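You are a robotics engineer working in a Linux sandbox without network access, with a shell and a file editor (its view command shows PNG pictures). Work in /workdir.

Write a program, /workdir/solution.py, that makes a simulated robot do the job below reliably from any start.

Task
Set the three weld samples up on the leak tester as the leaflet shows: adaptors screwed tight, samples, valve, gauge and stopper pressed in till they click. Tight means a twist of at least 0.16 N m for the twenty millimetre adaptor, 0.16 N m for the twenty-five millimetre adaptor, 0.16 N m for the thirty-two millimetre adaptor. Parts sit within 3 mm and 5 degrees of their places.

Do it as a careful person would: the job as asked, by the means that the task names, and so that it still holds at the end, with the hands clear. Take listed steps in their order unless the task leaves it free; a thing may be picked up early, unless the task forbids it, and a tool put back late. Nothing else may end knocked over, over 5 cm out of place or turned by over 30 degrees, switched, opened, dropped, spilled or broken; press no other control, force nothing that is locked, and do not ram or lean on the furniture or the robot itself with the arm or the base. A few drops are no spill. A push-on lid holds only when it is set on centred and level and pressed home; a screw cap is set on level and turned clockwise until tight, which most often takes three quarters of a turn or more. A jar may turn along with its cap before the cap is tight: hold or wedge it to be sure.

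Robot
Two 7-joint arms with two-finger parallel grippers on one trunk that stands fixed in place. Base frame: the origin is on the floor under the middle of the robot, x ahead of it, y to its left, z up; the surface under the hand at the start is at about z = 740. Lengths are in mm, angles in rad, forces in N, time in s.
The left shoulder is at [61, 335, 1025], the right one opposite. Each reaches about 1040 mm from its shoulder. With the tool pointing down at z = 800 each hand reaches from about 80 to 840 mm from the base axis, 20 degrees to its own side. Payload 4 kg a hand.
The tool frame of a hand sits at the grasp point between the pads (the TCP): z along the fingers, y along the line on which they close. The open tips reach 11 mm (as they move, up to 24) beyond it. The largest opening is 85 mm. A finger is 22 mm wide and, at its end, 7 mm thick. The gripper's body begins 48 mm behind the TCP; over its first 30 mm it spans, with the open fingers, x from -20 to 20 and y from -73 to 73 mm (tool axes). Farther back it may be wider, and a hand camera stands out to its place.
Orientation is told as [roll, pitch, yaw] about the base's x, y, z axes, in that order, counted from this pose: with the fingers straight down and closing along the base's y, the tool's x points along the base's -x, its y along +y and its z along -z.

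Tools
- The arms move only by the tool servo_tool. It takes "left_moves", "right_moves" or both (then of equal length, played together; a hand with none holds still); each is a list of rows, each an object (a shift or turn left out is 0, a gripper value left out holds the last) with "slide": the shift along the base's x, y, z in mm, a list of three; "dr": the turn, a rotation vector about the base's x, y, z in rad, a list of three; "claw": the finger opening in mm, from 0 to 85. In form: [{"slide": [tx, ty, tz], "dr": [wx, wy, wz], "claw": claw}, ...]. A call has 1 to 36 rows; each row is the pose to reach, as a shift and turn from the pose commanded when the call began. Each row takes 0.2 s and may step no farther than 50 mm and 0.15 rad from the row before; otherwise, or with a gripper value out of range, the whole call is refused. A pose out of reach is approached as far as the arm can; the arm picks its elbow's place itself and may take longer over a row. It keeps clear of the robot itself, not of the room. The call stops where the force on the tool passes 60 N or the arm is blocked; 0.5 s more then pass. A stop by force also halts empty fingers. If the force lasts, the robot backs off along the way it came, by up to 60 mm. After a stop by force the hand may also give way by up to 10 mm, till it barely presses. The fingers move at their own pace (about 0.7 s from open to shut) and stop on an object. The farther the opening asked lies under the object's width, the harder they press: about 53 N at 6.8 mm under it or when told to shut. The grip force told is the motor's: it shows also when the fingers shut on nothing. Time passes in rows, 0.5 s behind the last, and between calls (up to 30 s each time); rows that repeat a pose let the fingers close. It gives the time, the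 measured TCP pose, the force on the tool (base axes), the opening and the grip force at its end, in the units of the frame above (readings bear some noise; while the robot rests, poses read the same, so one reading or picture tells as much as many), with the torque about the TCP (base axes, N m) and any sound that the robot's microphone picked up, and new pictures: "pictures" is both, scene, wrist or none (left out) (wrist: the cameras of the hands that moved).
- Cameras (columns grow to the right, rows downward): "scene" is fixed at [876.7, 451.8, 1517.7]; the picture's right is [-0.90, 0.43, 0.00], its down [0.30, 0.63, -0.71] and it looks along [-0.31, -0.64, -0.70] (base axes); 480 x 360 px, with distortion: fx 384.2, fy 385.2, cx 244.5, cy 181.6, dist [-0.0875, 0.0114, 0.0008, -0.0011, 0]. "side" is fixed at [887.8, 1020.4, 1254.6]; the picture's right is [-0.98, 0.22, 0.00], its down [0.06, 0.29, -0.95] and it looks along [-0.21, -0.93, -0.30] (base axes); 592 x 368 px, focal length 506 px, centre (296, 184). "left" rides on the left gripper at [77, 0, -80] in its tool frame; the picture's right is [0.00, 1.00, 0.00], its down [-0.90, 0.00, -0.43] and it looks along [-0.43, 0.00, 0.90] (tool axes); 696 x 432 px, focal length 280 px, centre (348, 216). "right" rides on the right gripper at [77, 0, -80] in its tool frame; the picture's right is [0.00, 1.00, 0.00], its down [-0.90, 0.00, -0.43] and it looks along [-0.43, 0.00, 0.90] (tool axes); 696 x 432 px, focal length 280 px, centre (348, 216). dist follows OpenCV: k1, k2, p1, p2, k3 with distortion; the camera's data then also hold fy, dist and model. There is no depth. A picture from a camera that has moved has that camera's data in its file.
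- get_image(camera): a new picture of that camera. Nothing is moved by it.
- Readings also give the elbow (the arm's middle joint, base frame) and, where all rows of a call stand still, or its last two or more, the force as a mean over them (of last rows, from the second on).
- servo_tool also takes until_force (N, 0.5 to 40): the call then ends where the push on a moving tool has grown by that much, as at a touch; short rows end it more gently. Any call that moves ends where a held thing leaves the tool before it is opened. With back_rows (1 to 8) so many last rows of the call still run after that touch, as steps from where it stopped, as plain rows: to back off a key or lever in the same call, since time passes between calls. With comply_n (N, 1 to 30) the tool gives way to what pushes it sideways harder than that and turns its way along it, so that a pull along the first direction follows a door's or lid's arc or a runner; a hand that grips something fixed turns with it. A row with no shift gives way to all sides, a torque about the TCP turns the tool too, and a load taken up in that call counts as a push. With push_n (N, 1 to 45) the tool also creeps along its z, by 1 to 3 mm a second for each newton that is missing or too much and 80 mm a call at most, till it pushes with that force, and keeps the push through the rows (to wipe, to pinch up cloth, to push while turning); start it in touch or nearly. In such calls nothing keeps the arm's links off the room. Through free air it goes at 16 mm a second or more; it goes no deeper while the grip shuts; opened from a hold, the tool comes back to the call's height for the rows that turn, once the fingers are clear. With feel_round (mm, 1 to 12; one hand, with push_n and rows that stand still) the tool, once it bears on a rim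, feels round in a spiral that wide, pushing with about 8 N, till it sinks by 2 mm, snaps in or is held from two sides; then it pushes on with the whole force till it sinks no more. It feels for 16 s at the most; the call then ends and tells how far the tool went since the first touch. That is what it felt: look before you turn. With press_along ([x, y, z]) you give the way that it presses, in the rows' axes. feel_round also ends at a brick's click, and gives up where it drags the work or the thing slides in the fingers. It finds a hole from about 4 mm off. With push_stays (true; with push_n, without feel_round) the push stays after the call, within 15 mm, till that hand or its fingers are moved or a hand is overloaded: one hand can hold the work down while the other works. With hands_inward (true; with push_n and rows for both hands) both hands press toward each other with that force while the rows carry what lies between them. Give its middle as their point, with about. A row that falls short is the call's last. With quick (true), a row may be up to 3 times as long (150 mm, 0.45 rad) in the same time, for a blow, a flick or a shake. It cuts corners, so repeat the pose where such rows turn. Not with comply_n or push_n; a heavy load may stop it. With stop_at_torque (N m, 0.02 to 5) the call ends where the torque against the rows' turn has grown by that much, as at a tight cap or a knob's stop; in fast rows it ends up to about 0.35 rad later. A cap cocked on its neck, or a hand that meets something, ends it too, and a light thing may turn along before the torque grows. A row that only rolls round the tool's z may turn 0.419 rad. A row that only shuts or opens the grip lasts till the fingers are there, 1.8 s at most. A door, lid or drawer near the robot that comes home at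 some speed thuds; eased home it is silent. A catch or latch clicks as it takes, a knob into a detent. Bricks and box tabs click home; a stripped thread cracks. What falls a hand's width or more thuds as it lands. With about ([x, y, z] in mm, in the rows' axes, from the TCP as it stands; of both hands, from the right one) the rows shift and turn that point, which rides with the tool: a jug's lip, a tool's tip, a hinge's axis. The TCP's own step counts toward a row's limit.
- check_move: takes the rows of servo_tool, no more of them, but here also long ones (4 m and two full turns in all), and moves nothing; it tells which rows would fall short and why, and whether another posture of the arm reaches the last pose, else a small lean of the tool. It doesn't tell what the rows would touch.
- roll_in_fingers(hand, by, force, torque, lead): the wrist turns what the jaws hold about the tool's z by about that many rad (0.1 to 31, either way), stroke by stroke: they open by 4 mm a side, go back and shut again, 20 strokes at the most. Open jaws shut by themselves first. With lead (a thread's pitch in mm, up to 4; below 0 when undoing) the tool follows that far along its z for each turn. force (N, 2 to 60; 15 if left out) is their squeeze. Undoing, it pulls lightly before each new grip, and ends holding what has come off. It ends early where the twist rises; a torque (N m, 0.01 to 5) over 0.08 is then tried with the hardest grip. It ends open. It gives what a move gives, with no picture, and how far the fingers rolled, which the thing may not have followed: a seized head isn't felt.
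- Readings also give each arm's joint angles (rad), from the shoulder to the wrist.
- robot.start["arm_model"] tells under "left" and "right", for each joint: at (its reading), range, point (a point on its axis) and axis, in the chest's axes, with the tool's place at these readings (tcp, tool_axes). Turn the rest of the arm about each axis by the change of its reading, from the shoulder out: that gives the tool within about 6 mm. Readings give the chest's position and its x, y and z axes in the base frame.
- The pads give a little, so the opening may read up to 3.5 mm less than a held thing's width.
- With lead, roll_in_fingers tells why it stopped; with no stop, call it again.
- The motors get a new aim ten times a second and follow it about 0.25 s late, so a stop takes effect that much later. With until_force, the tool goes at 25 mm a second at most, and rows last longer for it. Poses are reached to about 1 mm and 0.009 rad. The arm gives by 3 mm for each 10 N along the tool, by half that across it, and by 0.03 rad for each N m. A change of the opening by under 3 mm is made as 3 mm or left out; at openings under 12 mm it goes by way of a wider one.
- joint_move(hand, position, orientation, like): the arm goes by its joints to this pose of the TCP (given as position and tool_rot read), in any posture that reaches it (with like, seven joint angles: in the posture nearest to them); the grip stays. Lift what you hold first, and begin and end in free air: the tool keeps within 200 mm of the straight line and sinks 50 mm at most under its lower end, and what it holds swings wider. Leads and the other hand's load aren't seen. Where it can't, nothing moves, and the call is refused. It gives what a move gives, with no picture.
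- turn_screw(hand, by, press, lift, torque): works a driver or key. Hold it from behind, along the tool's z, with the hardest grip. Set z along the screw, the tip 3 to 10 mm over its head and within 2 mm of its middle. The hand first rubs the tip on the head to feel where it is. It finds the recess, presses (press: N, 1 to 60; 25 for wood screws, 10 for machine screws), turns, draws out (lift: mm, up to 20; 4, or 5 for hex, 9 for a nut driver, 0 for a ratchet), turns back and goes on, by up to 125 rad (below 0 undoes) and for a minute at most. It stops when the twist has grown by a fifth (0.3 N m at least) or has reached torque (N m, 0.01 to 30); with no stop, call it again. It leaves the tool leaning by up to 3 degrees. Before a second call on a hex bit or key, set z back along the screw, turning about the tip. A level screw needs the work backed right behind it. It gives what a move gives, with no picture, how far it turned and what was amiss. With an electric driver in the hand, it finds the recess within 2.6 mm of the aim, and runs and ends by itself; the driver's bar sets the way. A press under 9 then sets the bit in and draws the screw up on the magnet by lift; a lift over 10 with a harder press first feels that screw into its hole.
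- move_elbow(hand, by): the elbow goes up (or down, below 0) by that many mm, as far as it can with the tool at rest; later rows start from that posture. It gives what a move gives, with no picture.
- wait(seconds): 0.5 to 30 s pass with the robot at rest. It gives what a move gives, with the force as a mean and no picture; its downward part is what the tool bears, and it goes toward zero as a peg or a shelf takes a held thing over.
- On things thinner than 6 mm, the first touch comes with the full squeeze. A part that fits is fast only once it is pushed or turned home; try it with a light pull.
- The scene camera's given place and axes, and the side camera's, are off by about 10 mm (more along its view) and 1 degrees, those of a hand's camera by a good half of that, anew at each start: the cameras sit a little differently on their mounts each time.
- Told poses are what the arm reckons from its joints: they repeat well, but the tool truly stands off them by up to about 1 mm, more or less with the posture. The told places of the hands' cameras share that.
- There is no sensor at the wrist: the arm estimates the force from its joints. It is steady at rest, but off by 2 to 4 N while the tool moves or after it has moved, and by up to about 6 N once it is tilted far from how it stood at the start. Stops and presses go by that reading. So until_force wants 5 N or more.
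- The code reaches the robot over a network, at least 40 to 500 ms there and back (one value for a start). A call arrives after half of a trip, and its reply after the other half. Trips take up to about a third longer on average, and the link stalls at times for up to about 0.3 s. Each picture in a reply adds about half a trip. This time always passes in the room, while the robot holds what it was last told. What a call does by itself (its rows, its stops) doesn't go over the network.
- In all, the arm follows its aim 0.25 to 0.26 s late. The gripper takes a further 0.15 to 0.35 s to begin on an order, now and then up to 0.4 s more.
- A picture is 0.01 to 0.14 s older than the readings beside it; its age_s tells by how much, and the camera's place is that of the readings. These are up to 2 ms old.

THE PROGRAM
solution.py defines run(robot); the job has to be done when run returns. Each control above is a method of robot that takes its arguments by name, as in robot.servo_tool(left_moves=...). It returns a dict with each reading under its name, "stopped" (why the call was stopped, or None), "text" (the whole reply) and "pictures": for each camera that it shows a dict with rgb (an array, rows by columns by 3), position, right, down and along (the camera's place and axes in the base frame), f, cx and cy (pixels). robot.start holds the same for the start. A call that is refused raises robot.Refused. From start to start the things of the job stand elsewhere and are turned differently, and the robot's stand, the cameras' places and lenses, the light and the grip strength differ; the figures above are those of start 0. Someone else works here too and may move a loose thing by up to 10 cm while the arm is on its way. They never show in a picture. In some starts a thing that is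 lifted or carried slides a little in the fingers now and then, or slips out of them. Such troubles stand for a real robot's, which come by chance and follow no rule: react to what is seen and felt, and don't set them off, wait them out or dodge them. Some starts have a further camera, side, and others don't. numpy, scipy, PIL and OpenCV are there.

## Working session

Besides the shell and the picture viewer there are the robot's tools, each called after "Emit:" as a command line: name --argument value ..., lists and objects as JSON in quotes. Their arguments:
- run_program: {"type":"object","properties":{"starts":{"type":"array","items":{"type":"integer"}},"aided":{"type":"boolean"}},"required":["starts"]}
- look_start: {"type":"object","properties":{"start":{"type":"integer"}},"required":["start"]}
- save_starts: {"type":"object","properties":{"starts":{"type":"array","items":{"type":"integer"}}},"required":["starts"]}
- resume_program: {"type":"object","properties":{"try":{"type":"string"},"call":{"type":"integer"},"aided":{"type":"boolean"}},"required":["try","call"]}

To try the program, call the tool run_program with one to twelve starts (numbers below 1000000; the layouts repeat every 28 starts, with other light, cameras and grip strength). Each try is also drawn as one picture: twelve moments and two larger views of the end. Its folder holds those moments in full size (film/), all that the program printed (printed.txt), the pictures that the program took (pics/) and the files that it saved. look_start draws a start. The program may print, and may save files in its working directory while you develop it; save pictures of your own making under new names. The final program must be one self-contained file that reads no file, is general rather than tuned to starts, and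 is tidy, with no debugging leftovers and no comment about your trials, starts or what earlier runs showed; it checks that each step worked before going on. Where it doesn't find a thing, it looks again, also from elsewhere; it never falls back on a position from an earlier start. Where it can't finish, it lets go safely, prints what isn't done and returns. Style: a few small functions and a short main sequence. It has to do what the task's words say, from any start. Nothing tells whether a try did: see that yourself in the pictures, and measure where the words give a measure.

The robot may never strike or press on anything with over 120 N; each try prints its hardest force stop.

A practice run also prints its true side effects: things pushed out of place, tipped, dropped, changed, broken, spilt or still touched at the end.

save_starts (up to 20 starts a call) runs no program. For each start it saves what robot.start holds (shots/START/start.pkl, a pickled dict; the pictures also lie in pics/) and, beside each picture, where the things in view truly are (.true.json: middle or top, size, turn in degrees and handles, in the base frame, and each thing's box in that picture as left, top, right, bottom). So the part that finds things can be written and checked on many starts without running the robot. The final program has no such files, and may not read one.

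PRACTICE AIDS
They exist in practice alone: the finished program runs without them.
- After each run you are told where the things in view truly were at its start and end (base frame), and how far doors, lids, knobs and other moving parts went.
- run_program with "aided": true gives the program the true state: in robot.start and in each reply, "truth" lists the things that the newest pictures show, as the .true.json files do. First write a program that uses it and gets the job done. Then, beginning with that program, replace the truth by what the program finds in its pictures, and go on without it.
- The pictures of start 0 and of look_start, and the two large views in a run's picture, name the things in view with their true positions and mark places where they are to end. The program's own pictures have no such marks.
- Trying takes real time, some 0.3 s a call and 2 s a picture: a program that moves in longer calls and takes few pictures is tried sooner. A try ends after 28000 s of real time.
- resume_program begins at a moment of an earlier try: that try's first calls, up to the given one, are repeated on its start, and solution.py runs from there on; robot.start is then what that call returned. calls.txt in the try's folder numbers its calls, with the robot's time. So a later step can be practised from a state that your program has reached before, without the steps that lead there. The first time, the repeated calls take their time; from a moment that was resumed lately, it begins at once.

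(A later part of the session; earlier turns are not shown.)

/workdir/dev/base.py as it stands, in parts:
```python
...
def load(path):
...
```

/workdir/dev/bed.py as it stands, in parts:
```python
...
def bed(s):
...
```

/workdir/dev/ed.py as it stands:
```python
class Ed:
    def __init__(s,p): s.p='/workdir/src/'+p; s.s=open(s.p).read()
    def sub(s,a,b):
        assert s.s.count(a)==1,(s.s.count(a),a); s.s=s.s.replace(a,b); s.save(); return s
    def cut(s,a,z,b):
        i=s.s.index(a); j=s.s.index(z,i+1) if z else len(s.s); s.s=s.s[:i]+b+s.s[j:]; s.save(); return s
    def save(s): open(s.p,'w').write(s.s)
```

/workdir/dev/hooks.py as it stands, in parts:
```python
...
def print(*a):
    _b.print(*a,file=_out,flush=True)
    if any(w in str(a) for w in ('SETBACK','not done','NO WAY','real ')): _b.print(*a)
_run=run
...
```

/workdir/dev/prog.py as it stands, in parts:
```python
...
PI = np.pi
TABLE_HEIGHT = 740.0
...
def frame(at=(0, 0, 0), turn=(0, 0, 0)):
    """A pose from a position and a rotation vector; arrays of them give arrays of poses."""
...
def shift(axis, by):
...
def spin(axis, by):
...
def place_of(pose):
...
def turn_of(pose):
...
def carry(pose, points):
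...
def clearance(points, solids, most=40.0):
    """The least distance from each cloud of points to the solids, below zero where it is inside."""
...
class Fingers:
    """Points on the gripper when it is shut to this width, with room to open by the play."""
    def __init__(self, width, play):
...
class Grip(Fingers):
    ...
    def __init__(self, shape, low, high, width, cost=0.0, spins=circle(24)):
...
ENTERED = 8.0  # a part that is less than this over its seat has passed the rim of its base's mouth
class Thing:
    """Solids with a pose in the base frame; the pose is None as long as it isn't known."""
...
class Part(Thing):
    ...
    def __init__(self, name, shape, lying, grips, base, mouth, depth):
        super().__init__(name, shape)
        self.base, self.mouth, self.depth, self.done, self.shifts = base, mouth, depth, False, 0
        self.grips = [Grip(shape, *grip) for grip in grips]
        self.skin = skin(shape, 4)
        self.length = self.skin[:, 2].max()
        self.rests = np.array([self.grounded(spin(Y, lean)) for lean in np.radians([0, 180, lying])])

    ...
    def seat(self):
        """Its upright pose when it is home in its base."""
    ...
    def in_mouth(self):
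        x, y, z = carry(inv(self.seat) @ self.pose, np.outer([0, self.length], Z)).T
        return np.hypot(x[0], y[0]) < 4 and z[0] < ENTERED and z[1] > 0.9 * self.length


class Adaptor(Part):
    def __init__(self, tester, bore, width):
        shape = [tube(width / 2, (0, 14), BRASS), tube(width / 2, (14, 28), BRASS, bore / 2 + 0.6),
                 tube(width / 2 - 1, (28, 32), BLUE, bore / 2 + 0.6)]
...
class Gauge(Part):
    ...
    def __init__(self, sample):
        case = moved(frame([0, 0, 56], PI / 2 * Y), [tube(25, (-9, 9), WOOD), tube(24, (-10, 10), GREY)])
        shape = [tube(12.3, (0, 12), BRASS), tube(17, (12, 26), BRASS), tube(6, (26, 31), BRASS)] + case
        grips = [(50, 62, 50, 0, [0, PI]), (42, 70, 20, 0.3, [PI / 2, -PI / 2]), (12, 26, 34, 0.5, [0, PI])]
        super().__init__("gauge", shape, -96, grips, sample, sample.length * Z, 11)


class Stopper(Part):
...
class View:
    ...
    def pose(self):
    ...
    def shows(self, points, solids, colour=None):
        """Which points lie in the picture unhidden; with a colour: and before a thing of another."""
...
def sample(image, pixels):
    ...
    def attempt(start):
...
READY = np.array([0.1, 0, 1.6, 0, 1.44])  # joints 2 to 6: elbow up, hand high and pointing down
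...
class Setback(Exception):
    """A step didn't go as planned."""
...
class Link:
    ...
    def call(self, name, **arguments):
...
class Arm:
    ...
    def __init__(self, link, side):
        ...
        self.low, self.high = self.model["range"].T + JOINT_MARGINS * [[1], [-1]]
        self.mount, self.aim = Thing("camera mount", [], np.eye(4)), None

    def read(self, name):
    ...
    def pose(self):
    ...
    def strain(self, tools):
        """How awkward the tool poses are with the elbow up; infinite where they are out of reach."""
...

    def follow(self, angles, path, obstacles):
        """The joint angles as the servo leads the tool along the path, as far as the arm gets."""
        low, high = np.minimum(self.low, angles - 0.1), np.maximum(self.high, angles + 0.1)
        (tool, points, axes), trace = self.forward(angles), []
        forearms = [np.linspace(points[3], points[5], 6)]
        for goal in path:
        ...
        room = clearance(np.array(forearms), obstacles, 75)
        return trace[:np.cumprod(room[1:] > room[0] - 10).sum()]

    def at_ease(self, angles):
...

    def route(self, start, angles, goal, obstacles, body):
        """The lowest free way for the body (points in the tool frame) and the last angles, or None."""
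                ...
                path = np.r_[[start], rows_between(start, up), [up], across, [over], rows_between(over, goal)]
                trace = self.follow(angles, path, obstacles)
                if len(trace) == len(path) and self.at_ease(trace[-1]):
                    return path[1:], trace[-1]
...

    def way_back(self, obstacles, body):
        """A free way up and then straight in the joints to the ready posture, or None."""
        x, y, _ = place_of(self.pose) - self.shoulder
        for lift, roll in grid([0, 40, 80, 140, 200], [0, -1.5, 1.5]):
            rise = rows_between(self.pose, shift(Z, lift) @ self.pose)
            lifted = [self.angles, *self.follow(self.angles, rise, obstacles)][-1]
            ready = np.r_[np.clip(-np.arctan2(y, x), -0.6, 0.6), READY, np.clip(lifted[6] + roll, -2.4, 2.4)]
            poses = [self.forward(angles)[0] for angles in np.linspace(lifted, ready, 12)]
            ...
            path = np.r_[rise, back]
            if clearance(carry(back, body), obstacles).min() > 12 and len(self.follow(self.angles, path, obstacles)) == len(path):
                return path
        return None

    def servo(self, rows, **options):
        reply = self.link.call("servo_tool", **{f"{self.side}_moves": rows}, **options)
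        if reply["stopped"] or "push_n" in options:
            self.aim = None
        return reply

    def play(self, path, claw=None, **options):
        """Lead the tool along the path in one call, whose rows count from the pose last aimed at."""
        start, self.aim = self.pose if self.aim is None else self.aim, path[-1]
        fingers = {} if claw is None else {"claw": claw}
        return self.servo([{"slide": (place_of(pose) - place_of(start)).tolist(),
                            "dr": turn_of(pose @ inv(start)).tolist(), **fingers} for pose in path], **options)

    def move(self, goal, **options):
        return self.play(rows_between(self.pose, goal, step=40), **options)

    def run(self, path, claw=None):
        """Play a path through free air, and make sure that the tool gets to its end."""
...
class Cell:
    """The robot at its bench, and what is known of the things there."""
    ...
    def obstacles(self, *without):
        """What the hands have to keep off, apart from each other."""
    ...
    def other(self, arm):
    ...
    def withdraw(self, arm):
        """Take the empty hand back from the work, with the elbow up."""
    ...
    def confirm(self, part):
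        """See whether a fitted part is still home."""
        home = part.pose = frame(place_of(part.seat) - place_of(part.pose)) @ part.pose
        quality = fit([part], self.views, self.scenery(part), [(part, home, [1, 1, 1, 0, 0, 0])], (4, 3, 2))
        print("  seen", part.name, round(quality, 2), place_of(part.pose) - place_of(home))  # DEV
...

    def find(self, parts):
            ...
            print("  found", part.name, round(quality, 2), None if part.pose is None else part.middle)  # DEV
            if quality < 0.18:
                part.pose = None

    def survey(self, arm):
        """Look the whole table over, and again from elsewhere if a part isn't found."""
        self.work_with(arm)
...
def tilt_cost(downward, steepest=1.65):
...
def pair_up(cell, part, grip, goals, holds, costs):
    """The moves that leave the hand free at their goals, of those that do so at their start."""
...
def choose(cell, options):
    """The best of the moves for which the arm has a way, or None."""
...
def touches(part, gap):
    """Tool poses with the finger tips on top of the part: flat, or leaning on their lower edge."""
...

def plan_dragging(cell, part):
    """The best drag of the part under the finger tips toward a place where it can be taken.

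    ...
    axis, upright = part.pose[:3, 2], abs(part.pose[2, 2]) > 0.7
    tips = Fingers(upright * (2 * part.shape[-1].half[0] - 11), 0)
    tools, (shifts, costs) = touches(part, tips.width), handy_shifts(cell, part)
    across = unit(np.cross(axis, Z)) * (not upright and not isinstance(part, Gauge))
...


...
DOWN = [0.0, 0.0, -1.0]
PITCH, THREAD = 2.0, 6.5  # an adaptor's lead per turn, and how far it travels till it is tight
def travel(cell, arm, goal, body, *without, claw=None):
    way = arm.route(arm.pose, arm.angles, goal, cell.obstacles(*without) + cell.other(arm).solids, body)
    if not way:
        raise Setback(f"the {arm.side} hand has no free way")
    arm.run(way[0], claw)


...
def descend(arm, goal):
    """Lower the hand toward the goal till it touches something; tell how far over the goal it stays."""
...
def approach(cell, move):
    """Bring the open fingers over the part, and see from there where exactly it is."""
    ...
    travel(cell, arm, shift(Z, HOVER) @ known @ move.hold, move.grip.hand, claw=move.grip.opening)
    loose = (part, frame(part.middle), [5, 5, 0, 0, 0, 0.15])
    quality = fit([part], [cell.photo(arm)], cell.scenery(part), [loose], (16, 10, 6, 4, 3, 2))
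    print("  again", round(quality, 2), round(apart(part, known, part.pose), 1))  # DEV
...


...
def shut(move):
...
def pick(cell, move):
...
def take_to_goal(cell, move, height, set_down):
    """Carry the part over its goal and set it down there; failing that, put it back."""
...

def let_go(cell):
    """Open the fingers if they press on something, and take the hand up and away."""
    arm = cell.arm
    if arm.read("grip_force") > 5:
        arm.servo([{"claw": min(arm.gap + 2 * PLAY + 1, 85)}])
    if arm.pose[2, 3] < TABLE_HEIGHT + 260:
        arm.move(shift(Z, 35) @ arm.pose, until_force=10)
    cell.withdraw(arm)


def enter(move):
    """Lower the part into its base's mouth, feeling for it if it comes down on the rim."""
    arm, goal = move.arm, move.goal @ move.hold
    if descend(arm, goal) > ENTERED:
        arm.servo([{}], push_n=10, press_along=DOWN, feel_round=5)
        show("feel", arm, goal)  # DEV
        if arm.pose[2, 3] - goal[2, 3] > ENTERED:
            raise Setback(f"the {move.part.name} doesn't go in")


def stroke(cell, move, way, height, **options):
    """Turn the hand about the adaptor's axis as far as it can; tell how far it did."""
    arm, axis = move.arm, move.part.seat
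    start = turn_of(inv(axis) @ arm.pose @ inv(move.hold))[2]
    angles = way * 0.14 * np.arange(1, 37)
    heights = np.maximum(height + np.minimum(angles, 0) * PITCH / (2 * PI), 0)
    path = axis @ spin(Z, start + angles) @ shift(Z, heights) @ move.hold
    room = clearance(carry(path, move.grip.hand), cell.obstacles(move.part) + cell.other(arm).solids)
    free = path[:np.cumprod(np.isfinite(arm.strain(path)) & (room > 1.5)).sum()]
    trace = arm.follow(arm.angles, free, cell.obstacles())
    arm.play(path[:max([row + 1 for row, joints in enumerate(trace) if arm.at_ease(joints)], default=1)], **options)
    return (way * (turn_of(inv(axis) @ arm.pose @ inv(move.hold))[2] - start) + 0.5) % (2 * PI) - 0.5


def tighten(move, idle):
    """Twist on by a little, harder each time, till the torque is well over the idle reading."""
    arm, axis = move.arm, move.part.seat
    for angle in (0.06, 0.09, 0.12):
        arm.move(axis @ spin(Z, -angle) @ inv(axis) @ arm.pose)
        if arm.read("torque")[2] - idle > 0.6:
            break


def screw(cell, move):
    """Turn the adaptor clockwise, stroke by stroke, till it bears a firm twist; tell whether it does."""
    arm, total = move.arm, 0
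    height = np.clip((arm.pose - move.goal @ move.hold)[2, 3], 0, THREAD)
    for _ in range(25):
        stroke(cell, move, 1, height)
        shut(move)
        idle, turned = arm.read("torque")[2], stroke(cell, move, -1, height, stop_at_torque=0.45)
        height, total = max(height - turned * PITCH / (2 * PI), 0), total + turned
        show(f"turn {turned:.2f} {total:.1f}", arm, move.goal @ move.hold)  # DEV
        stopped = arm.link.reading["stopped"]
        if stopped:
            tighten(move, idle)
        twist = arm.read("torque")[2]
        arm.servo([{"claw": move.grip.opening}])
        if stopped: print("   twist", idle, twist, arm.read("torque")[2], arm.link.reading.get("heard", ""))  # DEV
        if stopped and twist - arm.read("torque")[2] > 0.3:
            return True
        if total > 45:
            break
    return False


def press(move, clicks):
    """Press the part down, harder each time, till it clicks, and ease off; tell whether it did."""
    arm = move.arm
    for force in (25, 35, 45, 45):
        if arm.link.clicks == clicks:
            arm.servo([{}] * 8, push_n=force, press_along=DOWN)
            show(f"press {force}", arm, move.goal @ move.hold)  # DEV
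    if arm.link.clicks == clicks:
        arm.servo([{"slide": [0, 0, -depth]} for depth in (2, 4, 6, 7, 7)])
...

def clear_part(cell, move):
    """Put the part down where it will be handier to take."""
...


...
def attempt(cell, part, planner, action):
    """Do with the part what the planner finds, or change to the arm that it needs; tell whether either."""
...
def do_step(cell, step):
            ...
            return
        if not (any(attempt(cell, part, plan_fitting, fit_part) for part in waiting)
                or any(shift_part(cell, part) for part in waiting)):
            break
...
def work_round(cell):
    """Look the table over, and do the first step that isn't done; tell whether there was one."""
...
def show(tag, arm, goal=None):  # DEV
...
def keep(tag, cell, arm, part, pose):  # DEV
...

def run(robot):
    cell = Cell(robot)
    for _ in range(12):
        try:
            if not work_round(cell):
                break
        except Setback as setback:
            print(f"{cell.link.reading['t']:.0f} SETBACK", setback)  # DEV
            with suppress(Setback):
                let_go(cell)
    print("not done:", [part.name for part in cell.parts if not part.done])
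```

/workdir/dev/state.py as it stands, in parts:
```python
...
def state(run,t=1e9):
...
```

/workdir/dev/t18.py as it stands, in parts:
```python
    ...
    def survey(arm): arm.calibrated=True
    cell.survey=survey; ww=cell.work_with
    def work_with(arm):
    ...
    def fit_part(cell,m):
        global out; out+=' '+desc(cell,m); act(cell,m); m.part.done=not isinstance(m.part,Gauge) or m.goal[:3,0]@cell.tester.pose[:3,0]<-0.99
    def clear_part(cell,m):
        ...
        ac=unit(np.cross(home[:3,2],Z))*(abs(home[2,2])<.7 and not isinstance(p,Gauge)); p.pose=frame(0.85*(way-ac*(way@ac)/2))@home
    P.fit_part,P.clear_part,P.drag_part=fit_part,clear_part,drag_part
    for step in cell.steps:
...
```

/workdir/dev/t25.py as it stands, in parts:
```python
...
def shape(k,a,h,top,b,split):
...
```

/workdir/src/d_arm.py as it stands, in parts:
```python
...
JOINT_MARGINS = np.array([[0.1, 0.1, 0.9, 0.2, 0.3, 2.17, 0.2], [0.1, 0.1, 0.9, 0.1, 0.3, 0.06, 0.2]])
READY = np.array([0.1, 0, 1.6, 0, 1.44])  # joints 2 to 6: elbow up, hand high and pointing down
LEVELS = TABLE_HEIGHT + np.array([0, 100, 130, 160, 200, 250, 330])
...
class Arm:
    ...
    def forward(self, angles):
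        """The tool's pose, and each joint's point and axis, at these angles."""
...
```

```bash
cd /workdir/dev; rm -rf src_v3; cp -r ../src src_v3; python3 - <<'E'
from ed import Ed
b=Ed('b_models.py')
b.sub("""        self.base, self.mouth, self.depth, self.done, self.shifts = base, mouth, depth, False, 0
""","""        self.base, self.mouth, self.depth = base, mouth, depth
        self.done, self.ready, self.shifts = False, False, 0  # ready: set in, but not yet pressed home
        self.crown = 2 * shape[-1].half[0] - 11  # the opening at which the finger tips stand on its top
""")
b.sub("""        return np.hypot(x[0], y[0]) < 4 and z[0] < ENTERED and z[1] > 0.9 * self.length
""","""        return np.hypot(x[0], y[0]) < 4 and z[0] < ENTERED and z[1] > 0.9 * self.length

    def centre(self, height):
        \"\"\"Take it to stand upright, so high over its seat.\"\"\"
        self.pose = self.seat @ shift(Z, height) @ spin(Z, np.arctan2(self.pose[1, 0], self.pose[0, 0]))
""")
b.sub("""        super().__init__("gauge", shape, -96, grips, sample, sample.length * Z, 11)
""","""        super().__init__("gauge", shape, -96, grips, sample, sample.length * Z, 11)
        self.crown = 0
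""")
d=Ed('d_arm.py')
d.sub("""        self.mount, self.aim = Thing("camera mount", [], np.eye(4)), None
""","""        self.mount, self.aim, self.opening = Thing("camera mount", [], np.eye(4)), None, 85
""")
d.sub("""    def follow(self, angles, path, obstacles):
        \"\"\"The joint angles as the servo leads the tool along the path, as far as the arm gets.\"\"\"
        low, high = np.minimum(self.low, angles - 0.1), np.maximum(self.high, angles + 0.1)
""","""    def follow(self, angles, path, obstacles, give=0.0):
        \"\"\"The joint angles as the servo leads the tool along the path, as far as the arm gets.

        With give (0 to 1), so much of the margins is used up that plans leave for the real arm.\"\"\"
        low, high = np.minimum(self.low, angles - 0.1) - 0.12 * give, np.maximum(self.high, angles + 0.1) + 0.12 * give
""")
d.sub("room[1:] > room[0] - 10)","room[1:] > room[0] - 10 - 10 * give)")
d.sub("def route(self, start, angles, goal, obstacles, body):","def route(self, start, angles, goal, obstacles, body, give=0.0):")
d.sub("""                trace = self.follow(angles, path, obstacles)
                if len(trace) == len(path) and self.at_ease(trace[-1]):""","""                trace = self.follow(angles, path, obstacles, give)
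                if len(trace) == len(path) and (give or self.at_ease(trace[-1])):""")
d.sub("""        x, y, _ = place_of(self.pose) - self.shoulder
""","""        x, y, _ = place_of(self.pose) - self.shoulder
        bearing = np.clip(np.arctan2(y, x), -0.6, 0.6) * self.model["axis"][0, 2]
""")
d.sub("ready = np.r_[np.clip(-np.arctan2(y, x), -0.6, 0.6), READY,","ready = np.r_[bearing, READY,")
d.sub("""            if clearance(carry(back, body), obstacles).min() > 12 and len(self.follow(self.angles, path, obstacles)) == len(path):
""","""            free = clearance(carry(back, body), obstacles).min() > 12
            if free and len(self.follow(self.angles, path, obstacles, give=1)) == len(path):
""")
d.cut("    def servo(self, rows","    def move(self",'''    def servo(self, rows, **options):
        aim, self.aim = self.aim, None
        reply = self.link.call("servo_tool", **{f"{self.side}_moves": rows}, **options)
        if not reply["stopped"] and "push_n" not in options:
            self.aim = aim
        return reply

    def play(self, path, claw=None, **options):
        """Lead the tool along the path in one call, whose rows count from the pose last aimed at."""
        start, self.aim = self.pose if self.aim is None else self.aim, path[-1]
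        fingers = {} if claw is None else {"claw": claw}
        return self.servo([{"slide": (place_of(pose) - place_of(start)).tolist(),
                            "dr": turn_of(pose @ inv(start)).tolist(), **fingers} for pose in path], **options)

''')
d.sub("""        self.aim = None
        for piece in""","""        self.aim, self.opening = None, self.opening if claw is None else claw
        for piece in""")
e=Ed('e_cell.py')
e.sub("""        home = part.pose = frame(place_of(part.seat) - place_of(part.pose)) @ part.pose
        quality""","""        part.centre(0)
        home = part.pose
        quality""")
e.sub("""            if quality < 0.18:
                part.pose = None
""","""            if quality < 0.18:
                part.pose = None
            elif part.base.done and part.in_mouth:
                part.centre(max(part.pose[2, 3] - part.seat[2, 3], 0))
""")
f=Ed('f_plan.py')
f.sub("""    tips = Fingers(upright * (2 * part.shape[-1].half[0] - 11), 0)
""","""    tips = Fingers(upright * part.crown, 0)
""")
f.sub('''def plan_dragging(cell, part):''','''def plan_pressing(cell, part):
    """The best way to set the finger tips on a part that is ready to be pressed home."""
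    if not (part.ready and part.in_mouth):
        return None
    tools = touches(part, part.crown)
    poses, costs = np.broadcast_to(part.pose, tools.shape), 10 * tilt_cost(-tools[:, 2:3, 2], 0.8)
    return choose(cell, pair_up(cell, part, Fingers(part.crown, 0), poses, inv(part.pose) @ tools, costs))


def plan_dragging(cell, part):''')
g=Ed('g_job.py')
g.sub("""    way = arm.route(arm.pose, arm.angles, goal, cell.obstacles(*without) + cell.other(arm).solids, body)
    if not way:
        raise Setback(f"the {arm.side} hand has no free way")
    arm.run(way[0], claw)
""","""    obstacles = cell.obstacles(*without) + cell.other(arm).solids
    for give in (0, 1):
        way = arm.route(arm.pose, arm.angles, goal, obstacles, body, give)
        if way:
            return arm.run(way[0], claw)
    raise Setback(f"the {arm.side} hand has no free way")
""")
g.sub("""    loose = (part, frame(part.middle), [5, 5, 0, 0, 0, 0.15])
""","""    loose = (part, frame(part.middle), [0, 0, 0, 0, 0, 0.05] if part.in_mouth else [5, 5, 0, 0, 0, 0.15])
""")
g.cut("def let_go(cell):","def stroke(",'''def let_go(cell):
    """Open the fingers, wider if they catch on something, and take the hand up and away."""
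    arm = cell.arm
    for wider in (0, 12):
        if arm.gap < arm.opening + wider - 2:
            arm.servo([{"claw": min(arm.opening + wider, 85)}])
        if arm.pose[2, 3] > TABLE_HEIGHT + 260 or not arm.move(shift(Z, 35) @ arm.pose, until_force=10)["stopped"]:
            break
        print("CAUGHT", arm.read("force"))  # DEV
    cell.withdraw(arm)


def enter(move):
    """Lower the part into its base's mouth, feeling for it if it comes down on the rim."""
    arm, goal = move.arm, move.goal @ move.hold
    for width in (5, 9):
        if descend(arm, goal) > ENTERED:
            arm.servo([{}], push_n=10, press_along=DOWN, feel_round=width)
            show("feel", arm, goal)  # DEV
        if arm.pose[2, 3] - goal[2, 3] <= ENTERED:
            return
        arm.play([shift(Z, 8) @ arm.pose, shift(Z, move.part.depth + 10) @ goal])
    raise Setback(f"the {move.part.name} doesn't go in")


def free_rows(cell, move, path):
    """How many rows of a path with the part in its base's mouth the arm can play."""
    arm = move.arm
    room = clearance(carry(path, move.grip.hand), cell.obstacles(move.part) + cell.other(arm).solids)
    free = path[:np.cumprod(np.isfinite(arm.strain(path)) & (room > 1.5)).sum()]
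    trace = arm.follow(arm.angles, free, cell.obstacles())
    return max([row + 1 for row, joints in enumerate(trace) if arm.at_ease(joints)], default=1)


def swivel(cell, move):
    """Turn the part to its goal without taking it out of its base's mouth; tell whether the arm could."""
    arm, axis = move.arm, move.part.seat
    short = turn_of(move.goal @ inv(move.part.pose))[2]
    for angle in (short, short - np.copysign(2 * PI, short)):
        path = axis @ spin(Z, np.linspace(0, angle, int(abs(angle) / 0.13) + 2)) @ inv(axis) @ arm.pose
        if free_rows(cell, move, path) == len(path):
            arm.run(path)
            show(f"swivelled {angle:.1f}", arm, move.goal @ move.hold)  # DEV
            return True
    return False


''')
g.cut("    angles = way * 0.14","    return (way *",'''    angles = way * 0.14 * np.arange(0.5, 36)
    heights = np.maximum(height + np.minimum(angles, 0) * PITCH / (2 * PI), 0)
    path = axis @ spin(Z, start + angles) @ shift(Z, heights) @ move.hold
    arm.play(path[:free_rows(cell, move, path)], **options)
''')
g.cut("def tighten(","def clear_part(",'''def tighten(move, idle):
    """Twist on by a little, harder each time; gives the highest torque over the idle reading."""
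    arm, axis, twist = move.arm, move.part.seat, 0
    for angle in (0.06, 0.09, 0.12):
        if twist < 0.6:
            arm.move(axis @ spin(Z, -angle) @ inv(axis) @ arm.pose)
            twist = max(twist, arm.read("torque")[2] - idle)
    return twist


def screw(cell, move):
    """Turn the adaptor clockwise, stroke by stroke, till it bears a firm twist; tell whether it does."""
    arm, total = move.arm, 0
    height = np.clip((arm.pose - move.goal @ move.hold)[2, 3], 0, THREAD)
    for _ in range(25):
        stroke(cell, move, 1, height)
        shut(move)
        idle, turned = arm.read("torque")[2], stroke(cell, move, -1, height, stop_at_torque=0.45)
        height, total = max(height - turned * PITCH / (2 * PI), 0), total + turned
        show(f"turn {turned:.2f} {total:.1f}", arm, move.goal @ move.hold)  # DEV
        twist = tighten(move, idle) if arm.link.reading["stopped"] else 0
        arm.servo([{"claw": move.grip.opening}])
        if twist: print("   twist", idle, round(twist, 2), arm.read("torque")[2], arm.link.reading.get("heard", ""))  # DEV
        if twist > 0.3 or total > 45:
            break
    return twist > 0.3


def push(arm, *forces):
    for force in forces:
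        arm.servo([{}] * 8, push_n=force, press_along=DOWN)
        show(f"push {force}", arm)  # DEV


def fit_part(cell, move):
    """Screw an adaptor on; set another part in its base's mouth, and seat it with a light push."""
    part, clicks = move.part, cell.link.clicks
    pick(cell, move)
    if not part.in_mouth or (isinstance(part, Gauge) and not swivel(cell, move)):
        move = take_to_goal(cell, move, part.depth + 14, enter)
    part.pose = move.goal
    if isinstance(part, Adaptor):
        part.done = screw(cell, move)
        if not part.done:
            raise Setback(f"the {part.name} doesn't get tight")
    elif not isinstance(part, Gauge) or move.goal[:3, 0] @ cell.tester.pose[:3, 0] < -0.99:
        push(move.arm, 15, 2)
        show("seated", move.arm, move.goal @ move.hold)  # DEV
        part.done, part.ready = cell.link.clicks > clicks, True
    let_go(cell)


def press_part(cell, move):
    """Press the part down with the finger tips, afresh and harder each time, till it clicks."""
    arm, part, clicks = move.arm, move.part, cell.link.clicks
    part.ready = False
    approach(cell, move)
    for force, shove in ((30, 0), (45, 0), (45, 3), (45, 6)):
        if not part.done:
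            descend(arm, part.pose @ move.hold)
            push(arm, force)
            if shove and cell.link.clicks == clicks:
                arm.servo([{"slide": [0, 0, -shove]}] * 3)
                show("shove", arm)  # DEV
            show("pressed", arm, move.goal @ move.hold)  # DEV
            part.done = cell.link.clicks > clicks
            arm.run([shift(Z, 25) @ part.pose @ move.hold])
    if not part.done:
        raise Setback(f"the {part.name} doesn't click")
    let_go(cell)


''')
g.sub("""        if not (any(attempt(cell, part, plan_fitting, fit_part) for part in waiting)
""","""        if not (any(attempt(cell, part, plan_pressing, press_part) for part in waiting)
                or any(attempt(cell, part, plan_fitting, fit_part) for part in waiting)
""")
g.cut("def run(robot):",None,'''def run(robot):
    cell = Cell(robot)
    for _ in range(16):
        try:
            if not work_round(cell):
                return
        except Setback as setback:
            print(f"Setback at {cell.link.reading['t']:.0f} s: {setback}")
            with suppress(Setback):
                let_go(cell)
    print("Not done:", ", ".join(part.name for part in cell.parts if not part.done) or "the last look")
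''')
E
cat > build.sh <<'E'
cd /workdir
cat src/[a-z]_*.py > dev/prog.py
if [ "$1" = clean ]; then python3 dev/strip.py; else cat dev/prog.py $1 dev/hooks.py > solution.py; fi
python3 -c "import ast;ast.parse(open('solution.py').read())" && wc -l solution.py
E
cat > strip.py <<'E'
import re
s=''.join(l for l in open('/workdir/dev/prog.py') if not l.rstrip().endswith('# DEV'))
s=re.sub(r'\n{4,}','\n\n\n',s)
assert 'DEV' not in s and 'show(' not in s.replace('shows(','') and 'keep(' not in s
open('/workdir/solution.py','w').write(s)
E
sed -i "s/('SETBACK','not done','NO WAY','real ')/('Setback','Not done','NO WAY','CAUGHT','real ')/" hooks.py
sed -i 's/    P.fit_part,P.clear_part,P.drag_part=fit_part,clear_part,drag_part/    def press_part(cell,m):\n        global out; out+=" P%s%.0f"%(m.arm.side[0],np.degrees(np.arccos(min(1,-(m.goal@m.hold)[2,2])))); act(cell,m); m.part.done=True\n    P.fit_part,P.clear_part,P.drag_part,P.press_part=fit_part,clear_part,drag_part,press_part/; s/act(cell,m); m.part.done=not isinstance(m.part,Gauge) or m.goal\[:3,0\]@cell.tester.pose\[:3,0\]<-0.99/act(cell,m); m.part.done=isinstance(m.part,Adaptor); m.part.ready=not isinstance(m.part,Gauge) or m.goal[:3,0]@cell.tester.pose[:3,0]<-0.99/' t18.py
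sh build.sh; time sh all.sh t18.py
```

```text
1488 solution.py
 0 a25R0:0.2(0,0) a20R0:0.3(0,0) DRAG-a32R:5.6(60,60)[-51 -21] | CLR-a32L0:3.1(50,50) a32L0:0.6(16,16) | CLR-gauR0:2.3(9,9) ; | s25L0:1.0(11,75) | Pr0 NOPARK[ 2.42 -0.14  2.07  1.63  0.13  1.44  2.01] | s32L0:1.4(45,40) Pl17 CLR-s20L1:3.8(35,35) s20L0:1.1(25,60) Pl17 gauL0:3.7(6,90) gauL0:0.9(30,30) gauL0:0.7(30,30) gauL0:0.7(30,30) gauL0:0.7(30,30) gauL0:0.7(30,30) gauL0:0.7(30,30) gauL0:0.7(30,30) gauL0:0.7(30,30) gauL0:0.7(30,30) gauL0:0.7(30,30) gauL0:0.7(30,30) gauL0:0.7(30,30) gauL0:0.7(30,30) gauL0:0.7(30,30) gauL0:0.7(30,30) gauL0:0.7(30,30) gauL0:0.7(30,30) gauL0:0.7(30,30) gauL0:0.7(30,30) gauL0:0.7(30,30) gauL0:0.7(30,30) gauL0:0.7(30,30) gauL0:0.7(30,30) gauL0:0.7(30,30) STUCK:gau,val,sto 20s
 1 a25R0:0.1(0,0) a32R0:0.1(0,0) a20R0:0.7(16,16) DRAG-gauR:2.2(0,0)[50  0] CLR-gauR2:2.7(6,6) CLR-valR0:3.3(15,15) ; | s25L0:1.0(26,60) Pl17 s32L0:1.9(10,75) Pl9 s20L0:1.1(25,60) Pl17 | gauR0:2.0(6,90) Pr0 valR1:2.3(14,75) Pr17 stoR1:0.8(0,0) Pr0 8s
 2 a25R0:0.3(8,8) a32R0:0.7(16,16) a20R0:0.3(0,0) DRAG-valR:2.0(9,9)[11 34] CLR-valR0:2.6(1,1) ; | s25L0:1.4(11,75) Pl9 s32L0:1.2(18,75) Pl17 s20L0:1.5(5,90) Pl0 gauL0:2.9(6,90) Pl9 valL1:1.7(29,60) Pl0 | stoR1:1.3(16,16) Pr0 8s
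 3 a25L0:0.8(16,16) a32L0:0.1(0,0) a20L0:0.1(0,0) DRAG-s32L:0.8(9,9)[-39  19] DRAG-s20L:2.1(26,26)[-27   4] CLR-gauL2:2.7(24,24) ; s25L0:1.5(11,75) Pl0 s32L0:1.1(25,60) Pl0 s20L0:2.4(18,75) Pl9 gauL0:2.4(36,60) Pl9 | valR1:2.5(14,75) | Pl9 stoL1:0.8(0,0) Pl0 9s
 4 a25R0:0.5(0,0) a32R0:0.5(16,16) a20R0:0.3(8,8) DRAG-s25R:1.1(17,17)[16 22] DRAG-gauR:1.7(0,0)[50  0] DRAG-valR:0.8(0,0)[-2 30] ; | s25L0:1.1(26,60) Pl9 s32L0:1.2(35,50) Pl17 s20L0:2.5(18,75) Pl0 | gauR0:4.6(6,90) gauR1:0.3(0,0) Pr9 valR1:3.1(15,90) Pr9 stoR1:0.8(0,0) Pr0 8s
 5 a25L0:0.1(0,0) a32L0:0.1(0,0) a20L0:0.2(0,0) DRAG-s32L:3.7(52,52)[-30  21] DRAG-s32L:2.9(43,43)[-30  21] DRAG-gauL:1.7(0,0)[-25  25] CLR-gauL0:3.1(24,24) CLR-valL0:2.4(14,14) ; s25L0:1.4(4,90) Pl0 s32L0:2.2(38,50) Pl0 s20L0:1.4(5,90) Pl9 | gauR0:1.9(36,60) Pr17 | valL1:1.7(29,60) Pl9 stoL1:1.1(16,16) Pl0 10s
 6 a25R0:0.3(0,0) a32R0:0.3(8,8) a20R0:0.1(0,0) ; s25R0:2.9(18,75) Pr0 s32R0:1.7(38,50) Pr0 s20R0:3.7(18,75) Pr0 gauR0:3.9(6,90) Pr0 valR1:3.3(1,90) Pr0 stoR1:1.0(0,0) Pr0 5s
 7 a25R0:0.5(16,16) a32R0:0.1(0,0) a20R0:0.9(16,16) | CLR-s20L0:4.3(38,38) ; s25L0:1.6(4,90) Pl9 s32L0:1.2(18,75) Pl9 s20L0:1.1(25,60) Pl17 | gauR0:1.8(21,75) Pr17 valR1:2.8(1,90) | Pl17 stoL1:1.1(8,8) Pl9 7s
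 8 a25L0:0.1(0,0) a32L0:0.1(0,0) a20L0:0.1(0,0) CLR-s32L0:1.7(10,10) ; s25L0:1.1(11,75) Pl0 s32L0:0.7(45,40) Pl0 s20L0:2.3(5,90) Pl9 gauL0:4.1(6,90) gauL1:0.4(16,16) Pl9 valL1:2.1(1,90) Pl9 stoL1:1.1(16,16) Pl0 6s
 9 a25L0:0.3(0,0) a32L0:0.3(0,0) a20L0:0.6(16,16) CLR-gauL2:2.4(21,21) CLR-valL0:4.7(31,31) ; s25L0:1.1(26,60) Pl0 s32L0:0.7(35,50) Pl0 s20L0:0.3(8,8) Pl0 gauL0:3.5(21,75) gauL1:0.3(0,0) Pl0 valL1:1.7(29,60) Pl0 stoL1:2.2(16,16) Pl0 7s
10 a25L0:0.2(0,0) a32L0:0.3(8,8) a20L0:0.1(0,0) ; s25L0:1.0(26,60) Pl0 s32L0:1.3(35,50) Pl0 s20L0:1.3(25,60) Pl0 | gauR0:3.6(36,60) gauR1:0.3(0,0) Pr0 | valL1:1.8(14,75) Pl0 stoL1:1.5(16,16) Pl0 7s
11 a32L0:0.1(0,0) a20L0:0.2(0,0) CLR-a25L0:3.1(60,60) a25L0:0.1(0,0) DRAG-s32L:1.9(17,17)[35  9] CLR-s32L1:3.3(25,25) DRAG-s20L:1.1(17,17)[40 -2] ; s25L0:0.9(46,40) Pl0 s32L0:0.7(45,40) Pl0 s20L0:2.2(16,90) Pl9 gauL0:3.0(36,60) Pl9 valL1:2.1(1,90) Pl9 stoL1:1.1(16,16) Pl0 9s
12 a25R0:0.3(0,0) a32R0:0.1(0,0) a20R0:0.5(16,16) ; s25R0:0.9(46,40) Pr9 | s32L0:0.7(45,40) Pl17 s20L0:1.6(5,90) Pl17 valL1:2.5(29,60) Pl17 | gauR0:3.3(36,60) Pr9 stoR1:1.1(8,8) Pr0 4s
13 a25L0:0.1(0,0) a32L0:0.1(0,0) a20L0:0.3(8,8) CLR-gauL2:3.3(10,9) CLR-gauL0:2.3(6,6) ; s25L0:1.5(18,75) Pl0 s32L0:1.2(25,60) Pl0 s20L0:2.2(18,75) Pl0 | gauR0:2.3(56,40) Pr0 | valL1:2.3(14,75) Pl0 | stoR1:0.8(0,0) Pr0 9s
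14 a25L0:0.3(0,0) a32L0:0.4(8,8) a20L0:0.3(8,8) CLR-valL0:4.1(20,20) ; s25L0:1.6(46,40) Pl0 s32L0:1.5(18,75) Pl0 s20L0:2.6(18,75) Pl0 gauL0:5.1(6,90) gauL1:0.3(0,0) Pl9 valL1:1.7(29,60) Pl0 stoL1:1.5(16,16) Pl0 6s
15 a25R0:0.1(0,0) a32R0:0.3(8,8) a20R0:0.1(0,0) | CLR-s25L0:3.3(24,24) ; s25L0:1.0(26,60) Pl0 s32L0:2.2(38,50) Pl0 s20L0:1.4(5,90) Pl0 | gauR0:4.2(21,75) Pr0 | valL1:2.2(1,90) Pl0 stoL1:1.1(16,16) Pl0 10s
16 a25L0:0.2(0,0) a32L0:0.3(0,0) a20L0:0.2(0,0) CLR-gauL2:2.5(9,9) ; s25L0:1.7(18,75) Pl0 s32L0:1.7(25,60) Pl0 s20L0:1.1(10,75) Pl0 gauL0:3.6(36,60) gauL1:0.3(0,0) Pl0 valL1:1.8(39,50) Pl0 stoL1:0.8(0,0) Pl0 5s
17 a25L0:0.1(0,0) a32L0:0.8(16,16) a20L0:0.3(8,8) DRAG-s32L:1.2(9,9)[36 -1] CLR-s32L1:2.3(5,5) | CLR-gauR2:5.3(24,24) CLR-valR1:3.4(14,14) ; | s25L0:2.2(16,90) Pl0 s32L0:0.7(45,40) Pl0 s20L0:1.2(14,75) Pl0 gauL0:3.3(56,40) Pl0 valL1:1.8(29,60) Pl0 stoL1:0.8(0,0) Pl0 11s
18 a25L0:1.1(16,16) a32L0:0.1(0,0) a20L0:0.4(8,8) CLR-valL0:2.7(20,20) ; s25L0:2.1(16,90) Pl9 s32L0:0.8(25,60) Pl9 s20L0:2.9(18,75) Pl17 | gauR0:1.8(21,75) Pr17 valR1:2.3(14,75) | Pl17 | stoR1:1.6(16,16) Pr0 4s
19 a25L0:0.3(0,0) a32L0:0.2(0,0) a20L0:0.1(0,0) DRAG-s20L:0.9(0,0)[45 -3] DRAG-gauL:1.3(0,0)[-32  32] CLR-gauL0:1.6(9,9) CLR-valL0:2.2(1,1) ; s25L0:1.9(16,90) Pl0 s32L0:1.2(10,75) Pl0 s20L0:1.1(7,75) Pl0 gauL0:3.4(36,60) gauL1:0.3(0,0) Pl0 valL1:1.7(29,60) Pl0 stoL1:0.8(0,0) Pl0 10s
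20 a25R0:0.3(0,0) a32R0:0.1(0,0) a20R0:0.7(16,16) | CLR-gauL2:3.7(24,24) ; s25L0:2.6(4,90) Pl0 | s32R0:2.0(16,90) Pr0 | s20L0:1.2(25,60) Pl0 gauL0:3.1(6,90) Pl0 | valR1:2.1(49,40) Pr0 stoR1:1.1(16,16) Pr0 10s
21 a25L0:0.6(16,16) a32L0:0.3(0,0) a20L0:0.5(16,16) CLR-gauL0:3.0(21,21) CLR-valL0:2.4(1,1) ; s25L0:2.2(18,75) Pl0 s32L0:1.7(25,60) Pl0 s20L0:3.8(16,90) Pl0 gauL0:3.5(36,60) gauL1:0.3(0,0) Pl0 valL1:1.7(29,60) Pl0 stoL1:1.8(16,16) Pl0 6s
22 a25R0:0.1(0,0) a32R0:0.1(0,0) a20R0:0.2(0,0) | CLR-s32L0:1.3(20,20) | CLR-gauR2:2.8(9,9) CLR-valR0:2.0(14,14) ; s25R0:1.3(11,75) Pr0 s32R0:1.0(10,75) Pr0 s20R0:2.0(35,50) Pr9 gauR0:1.8(36,60) Pr0 valR1:2.1(1,90) Pr9 stoR1:1.1(16,16) Pr0 9s
23 a25L0:0.4(8,8) a32L0:0.3(8,8) a20L0:0.1(0,0) DRAG-valL:0.9(0,0)[ -6 -37] ; s25L0:1.7(16,90) Pl0 s32L0:2.2(18,75) Pl0 s20L0:1.1(25,60) Pl9 | gauR0:3.1(6,90) Pr17 | valL1:2.1(14,75) Pl9 stoL1:0.8(0,0) Pl0 5s
24 a25L0:0.1(0,0) a32L0:0.5(16,16) a20L0:0.9(16,16) CLR-s20L1:3.9(35,35) CLR-gauL2:2.5(21,21) DRAG-valL:1.7(9,9)[ 35 -10] ; s25L0:1.0(26,60) Pl0 s32L0:1.8(25,60) Pl0 s20L0:1.5(45,40) Pl0 gauL0:3.5(36,60) gauL1:0.3(0,0) Pl0 valL1:3.0(15,90) Pl0 stoL1:0.8(0,0) Pl0 7s
25 a25L0:0.1(0,0) a32L0:0.9(16,16) a20L0:0.3(8,8) CLR-s32L0:2.1(20,20) ; s25L0:2.2(18,75) Pl0 s32L0:0.8(25,60) Pl0 s20L0:1.1(10,75) Pl9 gauL0:3.7(6,90) gauL1:0.3(8,8) Pl9 valL1:2.0(14,75) Pl9 | stoR1:1.5(8,8) Pr0 6s
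26 a25L0:0.1(0,0) a32L0:0.1(0,0) a20L0:0.2(0,0) DRAG-s32L:2.0(34,34)[-33 -12] CLR-s32L0:3.0(29,29) CLR-valL0:1.7(1,1) ; s25L0:1.0(11,75) Pl0 s32L0:1.0(35,50) Pl0 s20L0:1.5(5,90) Pl9 | gauR0:2.1(21,75) Pr17 | valL1:1.7(29,60) Pl9 stoL1:0.9(0,0) Pl0 10s
27 a32L0:0.2(0,0) a20L0:0.6(16,16) DRAG-a25L:0.6(9,9)[ 8 18] a25L0:0.4(0,0) CLR-gauL2:2.6(6,6) CLR-valL0:2.7(16,16) ; s25L0:1.1(26,60) Pl0 s32L0:1.7(18,75) Pl0 s20L0:1.7(5,90) Pl0 gauL0:3.5(36,60) gauL1:0.3(0,0) Pl0 valL1:2.0(49,40) Pl0 stoL1:1.4(16,16) Pl0 8s
real	1m57.060s
user	3m41.509s
sys	0m6.049s
```

```bash
cd /workdir/dev; python3 - <<'E'
from ed import Ed
Ed('d_arm.py').sub("READY = np.array([0.1, 0, 1.6, 0, 1.44])","READY = np.array([0.3, 0, 1.4, 0, 1.44])")
E
sh build.sh; python3 - <<'E'
from bed import *
c=bed(0); a=c.arms[1]; print(place_of(a.forward(np.r_[0,READY,0])[0]))
E
python3 t18.py 0,
```

```text
1488 solution.py
[ 496.59 -328.84 1076.84]
 0 a25R0:0.2(0,0) a20R0:0.3(0,0) DRAG-a32R:5.6(60,60)[-51 -21] | CLR-a32L0:3.1(50,50) a32L0:0.6(16,16) | CLR-gauR0:2.3(9,9) ; | s25L0:1.0(11,75) | Pr0 NOPARK[ 2.99 -0.32  2.62  1.42  0.16  1.44  2.04] | CLR-s32L0:1.7(5,5) s32L0:0.7(45,40) Pl17 CLR-s20L1:3.8(35,35) s20L0:1.1(25,60) Pl17 gauL0:3.7(6,90) gauL0:0.9(30,30) gauL0:0.7(30,30) gauL0:0.7(30,30) gauL0:0.7(30,30) gauL0:0.7(30,30) gauL0:0.7(30,30) gauL0:0.7(30,30) gauL0:0.7(30,30) gauL0:0.7(30,30) gauL0:0.7(30,30) gauL0:0.7(30,30) gauL0:0.7(30,30) gauL0:0.7(30,30) gauL0:0.7(30,30) gauL0:0.7(30,30) gauL0:0.7(30,30) gauL0:0.7(30,30) gauL0:0.7(30,30) gauL0:0.7(30,30) gauL0:0.7(30,30) gauL0:0.7(30,30) gauL0:0.7(30,30) gauL0:0.7(30,30) gauL0:0.7(30,30) STUCK:gau,val,sto 23s
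```

```bash
cd /workdir/dev; sed 's/^    cell.survey=survey; /    _sa=cell.setarm\n    for a in cell.arms:\n        def run(path,claw=None,a=a,r=a.run): r(path,claw); print("  run",a.side,place_of(a.pose),a.angles)\n        def re(a=a,r=a.raise_elbow): b=a.angles; r(); (abs(b-a.angles).max()>0) and print("  elb",a.side,a.angles)\n        a.run=run; a.raise_elbow=re\n    cell.setarm=lambda a,p,g:(_sa(a,p,g),print("  set",a.side,place_of(p),g))\n    cell.survey=survey; /' t18.py > t18v.py; python3 t18v.py 0, | head -42 | cut -c1-120; python3 - <<'E'
from data import *
import glob
for d in sorted(glob.glob('/workdir/runs/019_start*')):
    L=load(d+'/log.pkl'); A=np.array([r[s+'_joint angles'] for n,kw,r in L for s in ('left','right')]); print(A.min(0),A.max(0))
E
```

```text
  set right [ 632.77 -175.04  863.75] [ 0.05  0.88 -0.44  1.18  0.36  1.16  1.85]
  run right [ 480.74 -213.53 1076.84] [-0.06  0.34 -0.48  1.39  0.15  1.45  1.71]
  set right [ 696.8  -111.79  864.33] [ 0.5   1.08  0.56  0.73 -0.49  1.43 -1.97]
  run right [ 472.16 -186.61 1076.84] [ 0.76  0.32  0.61  1.42 -0.19  1.45 -1.78]
  set right [894.09 -93.89 853.2 ] [ 0.79  1.32  0.81  0.89  0.29  0.46 -1.35]
  run right [ 479.4  -209.26 1076.84] [ 0.59  0.31  0.45  1.41 -0.13  1.45 -1.22]
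  run right [ 284.89 -526.18 1074.8 ] [ 0.17 -0.07  0.84  1.81  0.05  1.38 -0.04]
  set left [ 450.5  -168.19  831.97] [ 0.03  1.19 -0.98  1.54  0.06  0.45  1.35]
  run left [ 419.67   82.38 1076.77] [ 0.15  0.37 -0.67  1.39  0.23  1.46  1.14]
  set left [ 566.9  -237.21  868.43] [ 0.68  1.18 -0.78  0.66  0.88  1.25  2.51]
  run left [ 419.66   82.32 1076.77] [ 0.02  0.44 -0.92  1.38  0.35  1.49  2.08]
  elb left [ 0.42  0.31 -0.27  1.4   0.08  1.44  2.31]
  run left [ 290.42  528.55 1074.8 ] [-0.24 -0.03  0.46  1.79  0.01  1.37 -2.35]
  set right [ 475.04 -107.88  829.93] [ 0.88  0.73  0.77  1.78 -0.81  0.97 -1.03]
  run right [ 444.1  -122.69 1076.84] [ 1.03  0.35  0.79  1.42 -0.25  1.47 -0.79]
  run right [ 284.89 -526.18 1074.8 ] [ 0.84 -0.28  1.26  1.82  0.27  1.42 -0.33]
  set left [ 632.86 -161.19  929.7 ] [-0.15  1.49 -1.33  1.19  0.01  0.55  1.52]
  run left [ 419.68   82.37 1076.77] [ 0.03  0.42 -0.89  1.38  0.33  1.49  1.22]
  elb left [ 0.41  0.31 -0.27  1.4   0.08  1.44  1.44]
  run left [ 290.42  528.55 1074.8 ] [-0.33 -0.02  0.38  1.79  0.01  1.37  2.36]
  set right [ 632.77 -175.04  968.21] [ 2.91 -1.11  1.65  1.04  1.13  1.74  2.14]
  run right [ 480.7  -213.52 1076.84] [ 2.61 -0.54  1.85  1.43  0.52  1.55  1.68]
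  elb right [ 2.99 -0.32  2.62  1.42  0.16  1.44  2.04]
  set right [ 270.   -432.78 1090.  ] [ 0.18 -0.19 -0.22  1.88  0.    1.45  1.5 ]
  set left [670.98 123.58 830.58] [ 0.28  1.01 -0.2   0.94  0.26  1.22  1.35]
  run left [ 472.11  185.61 1076.77] [ 0.15  0.31 -0.26  1.4   0.08  1.44  1.28]
  set left [ 560.38 -235.99  929.33] [1.04 0.85 0.03 1.17 0.7  0.71 1.93]
  run left [ 419.68   82.35 1076.77] [ 0.57  0.3  -0.05  1.4   0.01  1.44  1.92]
  set left [ 570.99 -240.96  963.9 ] [ 0.89  1.03  0.26  0.49 -0.26  1.34  0.11]
  run left [ 419.61   82.42 1076.77] [ 0.83  0.3   0.33  1.41 -0.1   1.44  0.2 ]
  set left [614.35 -52.3  829.84] [ 0.22  1.06 -0.28  1.03 -0.43  1.05  1.7 ]
  run left [ 419.68   82.36 1076.77] [ 0.48  0.31 -0.17  1.4   0.05  1.44  1.65]
  set left [692.69 -96.04 924.39] [ 0.29  0.94  0.    1.29 -1.41  0.85 -1.12]
  run left [ 419.79   82.71 1076.77] [ 0.77  0.3   0.24  1.41 -0.07  1.44 -1.05]
  set left [ 699.32 -113.91  958.58] [ 0.59  1.1  -0.01  0.35 -0.03  1.39  0.11]
  run left [ 419.61   82.42 1076.77] [ 0.58  0.3  -0.03  1.4   0.01  1.44  0.1 ]
  set left [ 632.87 -158.99  991.99] [-0.13  1.39 -1.06  1.21 -0.88  0.72  2.2 ]
  run left [ 419.67   82.33 1076.77] [ 0.25  0.34 -0.52  1.39  0.17  1.45  2.04]
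  set left [ 630.3  -172.53  992.1 ] [ 0.71  0.79  0.01  0.98 -0.07  0.85  0.12]
  run left [ 419.61   82.42 1076.77] [ 0.64  0.3   0.05  1.4  -0.02  1.44  0.14]
  set left [ 630.3  -172.53  992.1 ] [ 0.94  0.82  0.56  1.   -0.6   0.93 -2.74]
  run left [ 419.58   82.31 1076.77] [ 0.98  0.32  0.54  1.41 -0.16  1.45 -2.24]
[-1.31 -0.02 -1.6   0.59 -0.9   0.07 -2.64] [1.49 1.5  1.13 2.1  1.42 1.66 2.97]
[-1.43 -0.06 -1.53  0.35 -1.24  0.26 -3.02] [1.42 1.44 1.26 2.15 1.55 1.79 3.04]
[-1.46 -0.13 -1.15  0.7  -1.93  0.33 -2.82] [1.55 1.35 1.65 2.11 1.02 1.82 2.8 ]
[-0.65 -0.03 -1.56  0.53 -1.47  0.24 -2.83] [1.32 1.27 1.18 2.15 0.92 1.78 2.85]
[-1.29 -0.16 -0.95  0.87 -1.15  0.34 -2.75] [1.26 1.2  1.36 2.36 1.33 1.78 2.5 ]
[-1.47 -0.04 -1.47  0.22 -1.5   0.35 -2.77] [1.13 1.71 1.06 2.01 1.67 1.88 3.05]
[-0.79 -0.16 -1.27  0.39 -2.53  0.18 -2.79] [1.79 1.46 1.41 2.12 1.31 1.78 3.04]
[-1.1  -0.03 -1.18  0.53 -1.56  0.4  -2.72] [1.44 1.48 0.97 2.08 0.79 1.77 2.88]
```

```bash
cd /workdir/dev; cat > t34.py <<'E'
from state import *
cases=[]
for d in sorted(glob.glob('/workdir/runs/019_start*')):
    run=d.split('/')[-1]; cell,L=state(run)
    for (n0,k0,r0),(n,kw,r) in zip(L,L[1:]):
        for a in cell.arms:
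            rows=kw.get(a.side+'_moves')
            if rows and len(rows)>3 and not r['stopped'] and 'push_n' not in kw:
                cell.link.reading=r0; p=a.pose; ang=a.angles
                path=[]
                for row in rows:
                    q=frame(turn=row.get('dr',[0,0,0]))@p; q[:3,3]=place_of(p)+row.get('slide',[0,0,0]); path.append(q)
                cases.append((a,ang,np.array([p]+path),np.array(r[a.side+'_joint angles'])))
def fol(a,angles,path,pull):
    tool,points,axes=a.forward(angles)
    for goal in path:
        J=np.c_[np.cross(axes,place_of(tool)-points)/1000,axes]
        e=np.r_[(place_of(goal)-place_of(tool))/1000,turn_of(goal@inv(tool))]
        p=pull(angles)
        angles=angles+p+J@np.linalg.solve(J.T@J+2e-5*np.eye(6),e-p@J)
        tool,points,axes=a.forward(angles)
    return angles
low=[c for c in cases if c[1][1]<0.12]; rest=[c for c in cases if c[1][1]>=0.12][::6]; print(len(low),len(rest))
E=np.eye(7)
for name,pull in [('0',lambda a:0*a)]+[('j3 %g'%k,lambda a,k=k:-k*a[2]*E[2]) for k in (.03,.1)]+[('j1 %g'%k,lambda a,k=k:-k*a[0]*E[0]) for k in (.03,.1)]+[('j13 low %g'%k,lambda a,k=k:-k*a*(E[0]+E[2])*(a[1]<0.2)) for k in (.05,.15)]+[('j2 low %g'%k,lambda a,k=k:k*E[1]*(a[1]<0.2)) for k in (.05,.15)]:
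    out=[]
    for S in (low,rest):
        e=np.array([abs(fol(a,g,p,pull)-r).max() for a,g,p,r in S]); out.append(np.percentile(e,[50,80,95,100]))
    print(name,*out)
for a,g,p,r in low:
    f=fol(a,g,p,lambda a:0*a)
    if abs(f-r).max()>.4: print(g,r,f)
E
python3 t34.py
```

```text
124 194
0 [0.02 0.03 0.15 0.73] [0.01 0.02 0.06 0.63]
j3 0.03 [0.07 0.13 0.21 0.7 ] [0.08 0.14 0.22 0.71]
j3 0.1 [0.16 0.3  0.45 0.67] [0.18 0.33 0.48 1.21]
j1 0.03 [0.06 0.12 0.25 0.76] [0.06 0.11 0.18 0.64]
j1 0.1 [0.16 0.29 0.51 0.9 ] [0.17 0.32 0.45 1.19]
j13 low 0.05 [0.1  0.2  0.36 0.74] [0.01 0.02 0.13 1.1 ]
j13 low 0.15 [0.19 0.4  0.58 0.82] [0.01 0.03 0.21 1.66]
j2 low 0.05 [0.02 0.04 0.16 0.74] [0.01 0.02 0.06 0.63]
j2 low 0.15 [0.03 0.06 0.18 0.77] [0.01 0.02 0.08 0.63]
[ 0.24  0.09  0.47  1.62 -0.04  1.43 -0.3 ] [ 1.11  0.27  0.67  1.67  0.26  1.42 -2.09] [ 0.79  0.24  0.26  1.65  0.34  1.46 -2.2 ]
[-0.34  0.1  -0.11  1.6   0.01  1.44  2.04] [0.9  0.23 0.52 2.05 0.21 0.54 0.19] [ 0.29  0.23 -0.21  2.04  0.53  0.59 -0.12]
[-0.04  0.09  0.16  1.61 -0.02  1.44  0.53] [ 1.26  0.47  0.6   1.37  0.18  1.45 -1.66] [ 0.83  0.44 -0.1   1.36  0.45  1.53 -1.91]
```

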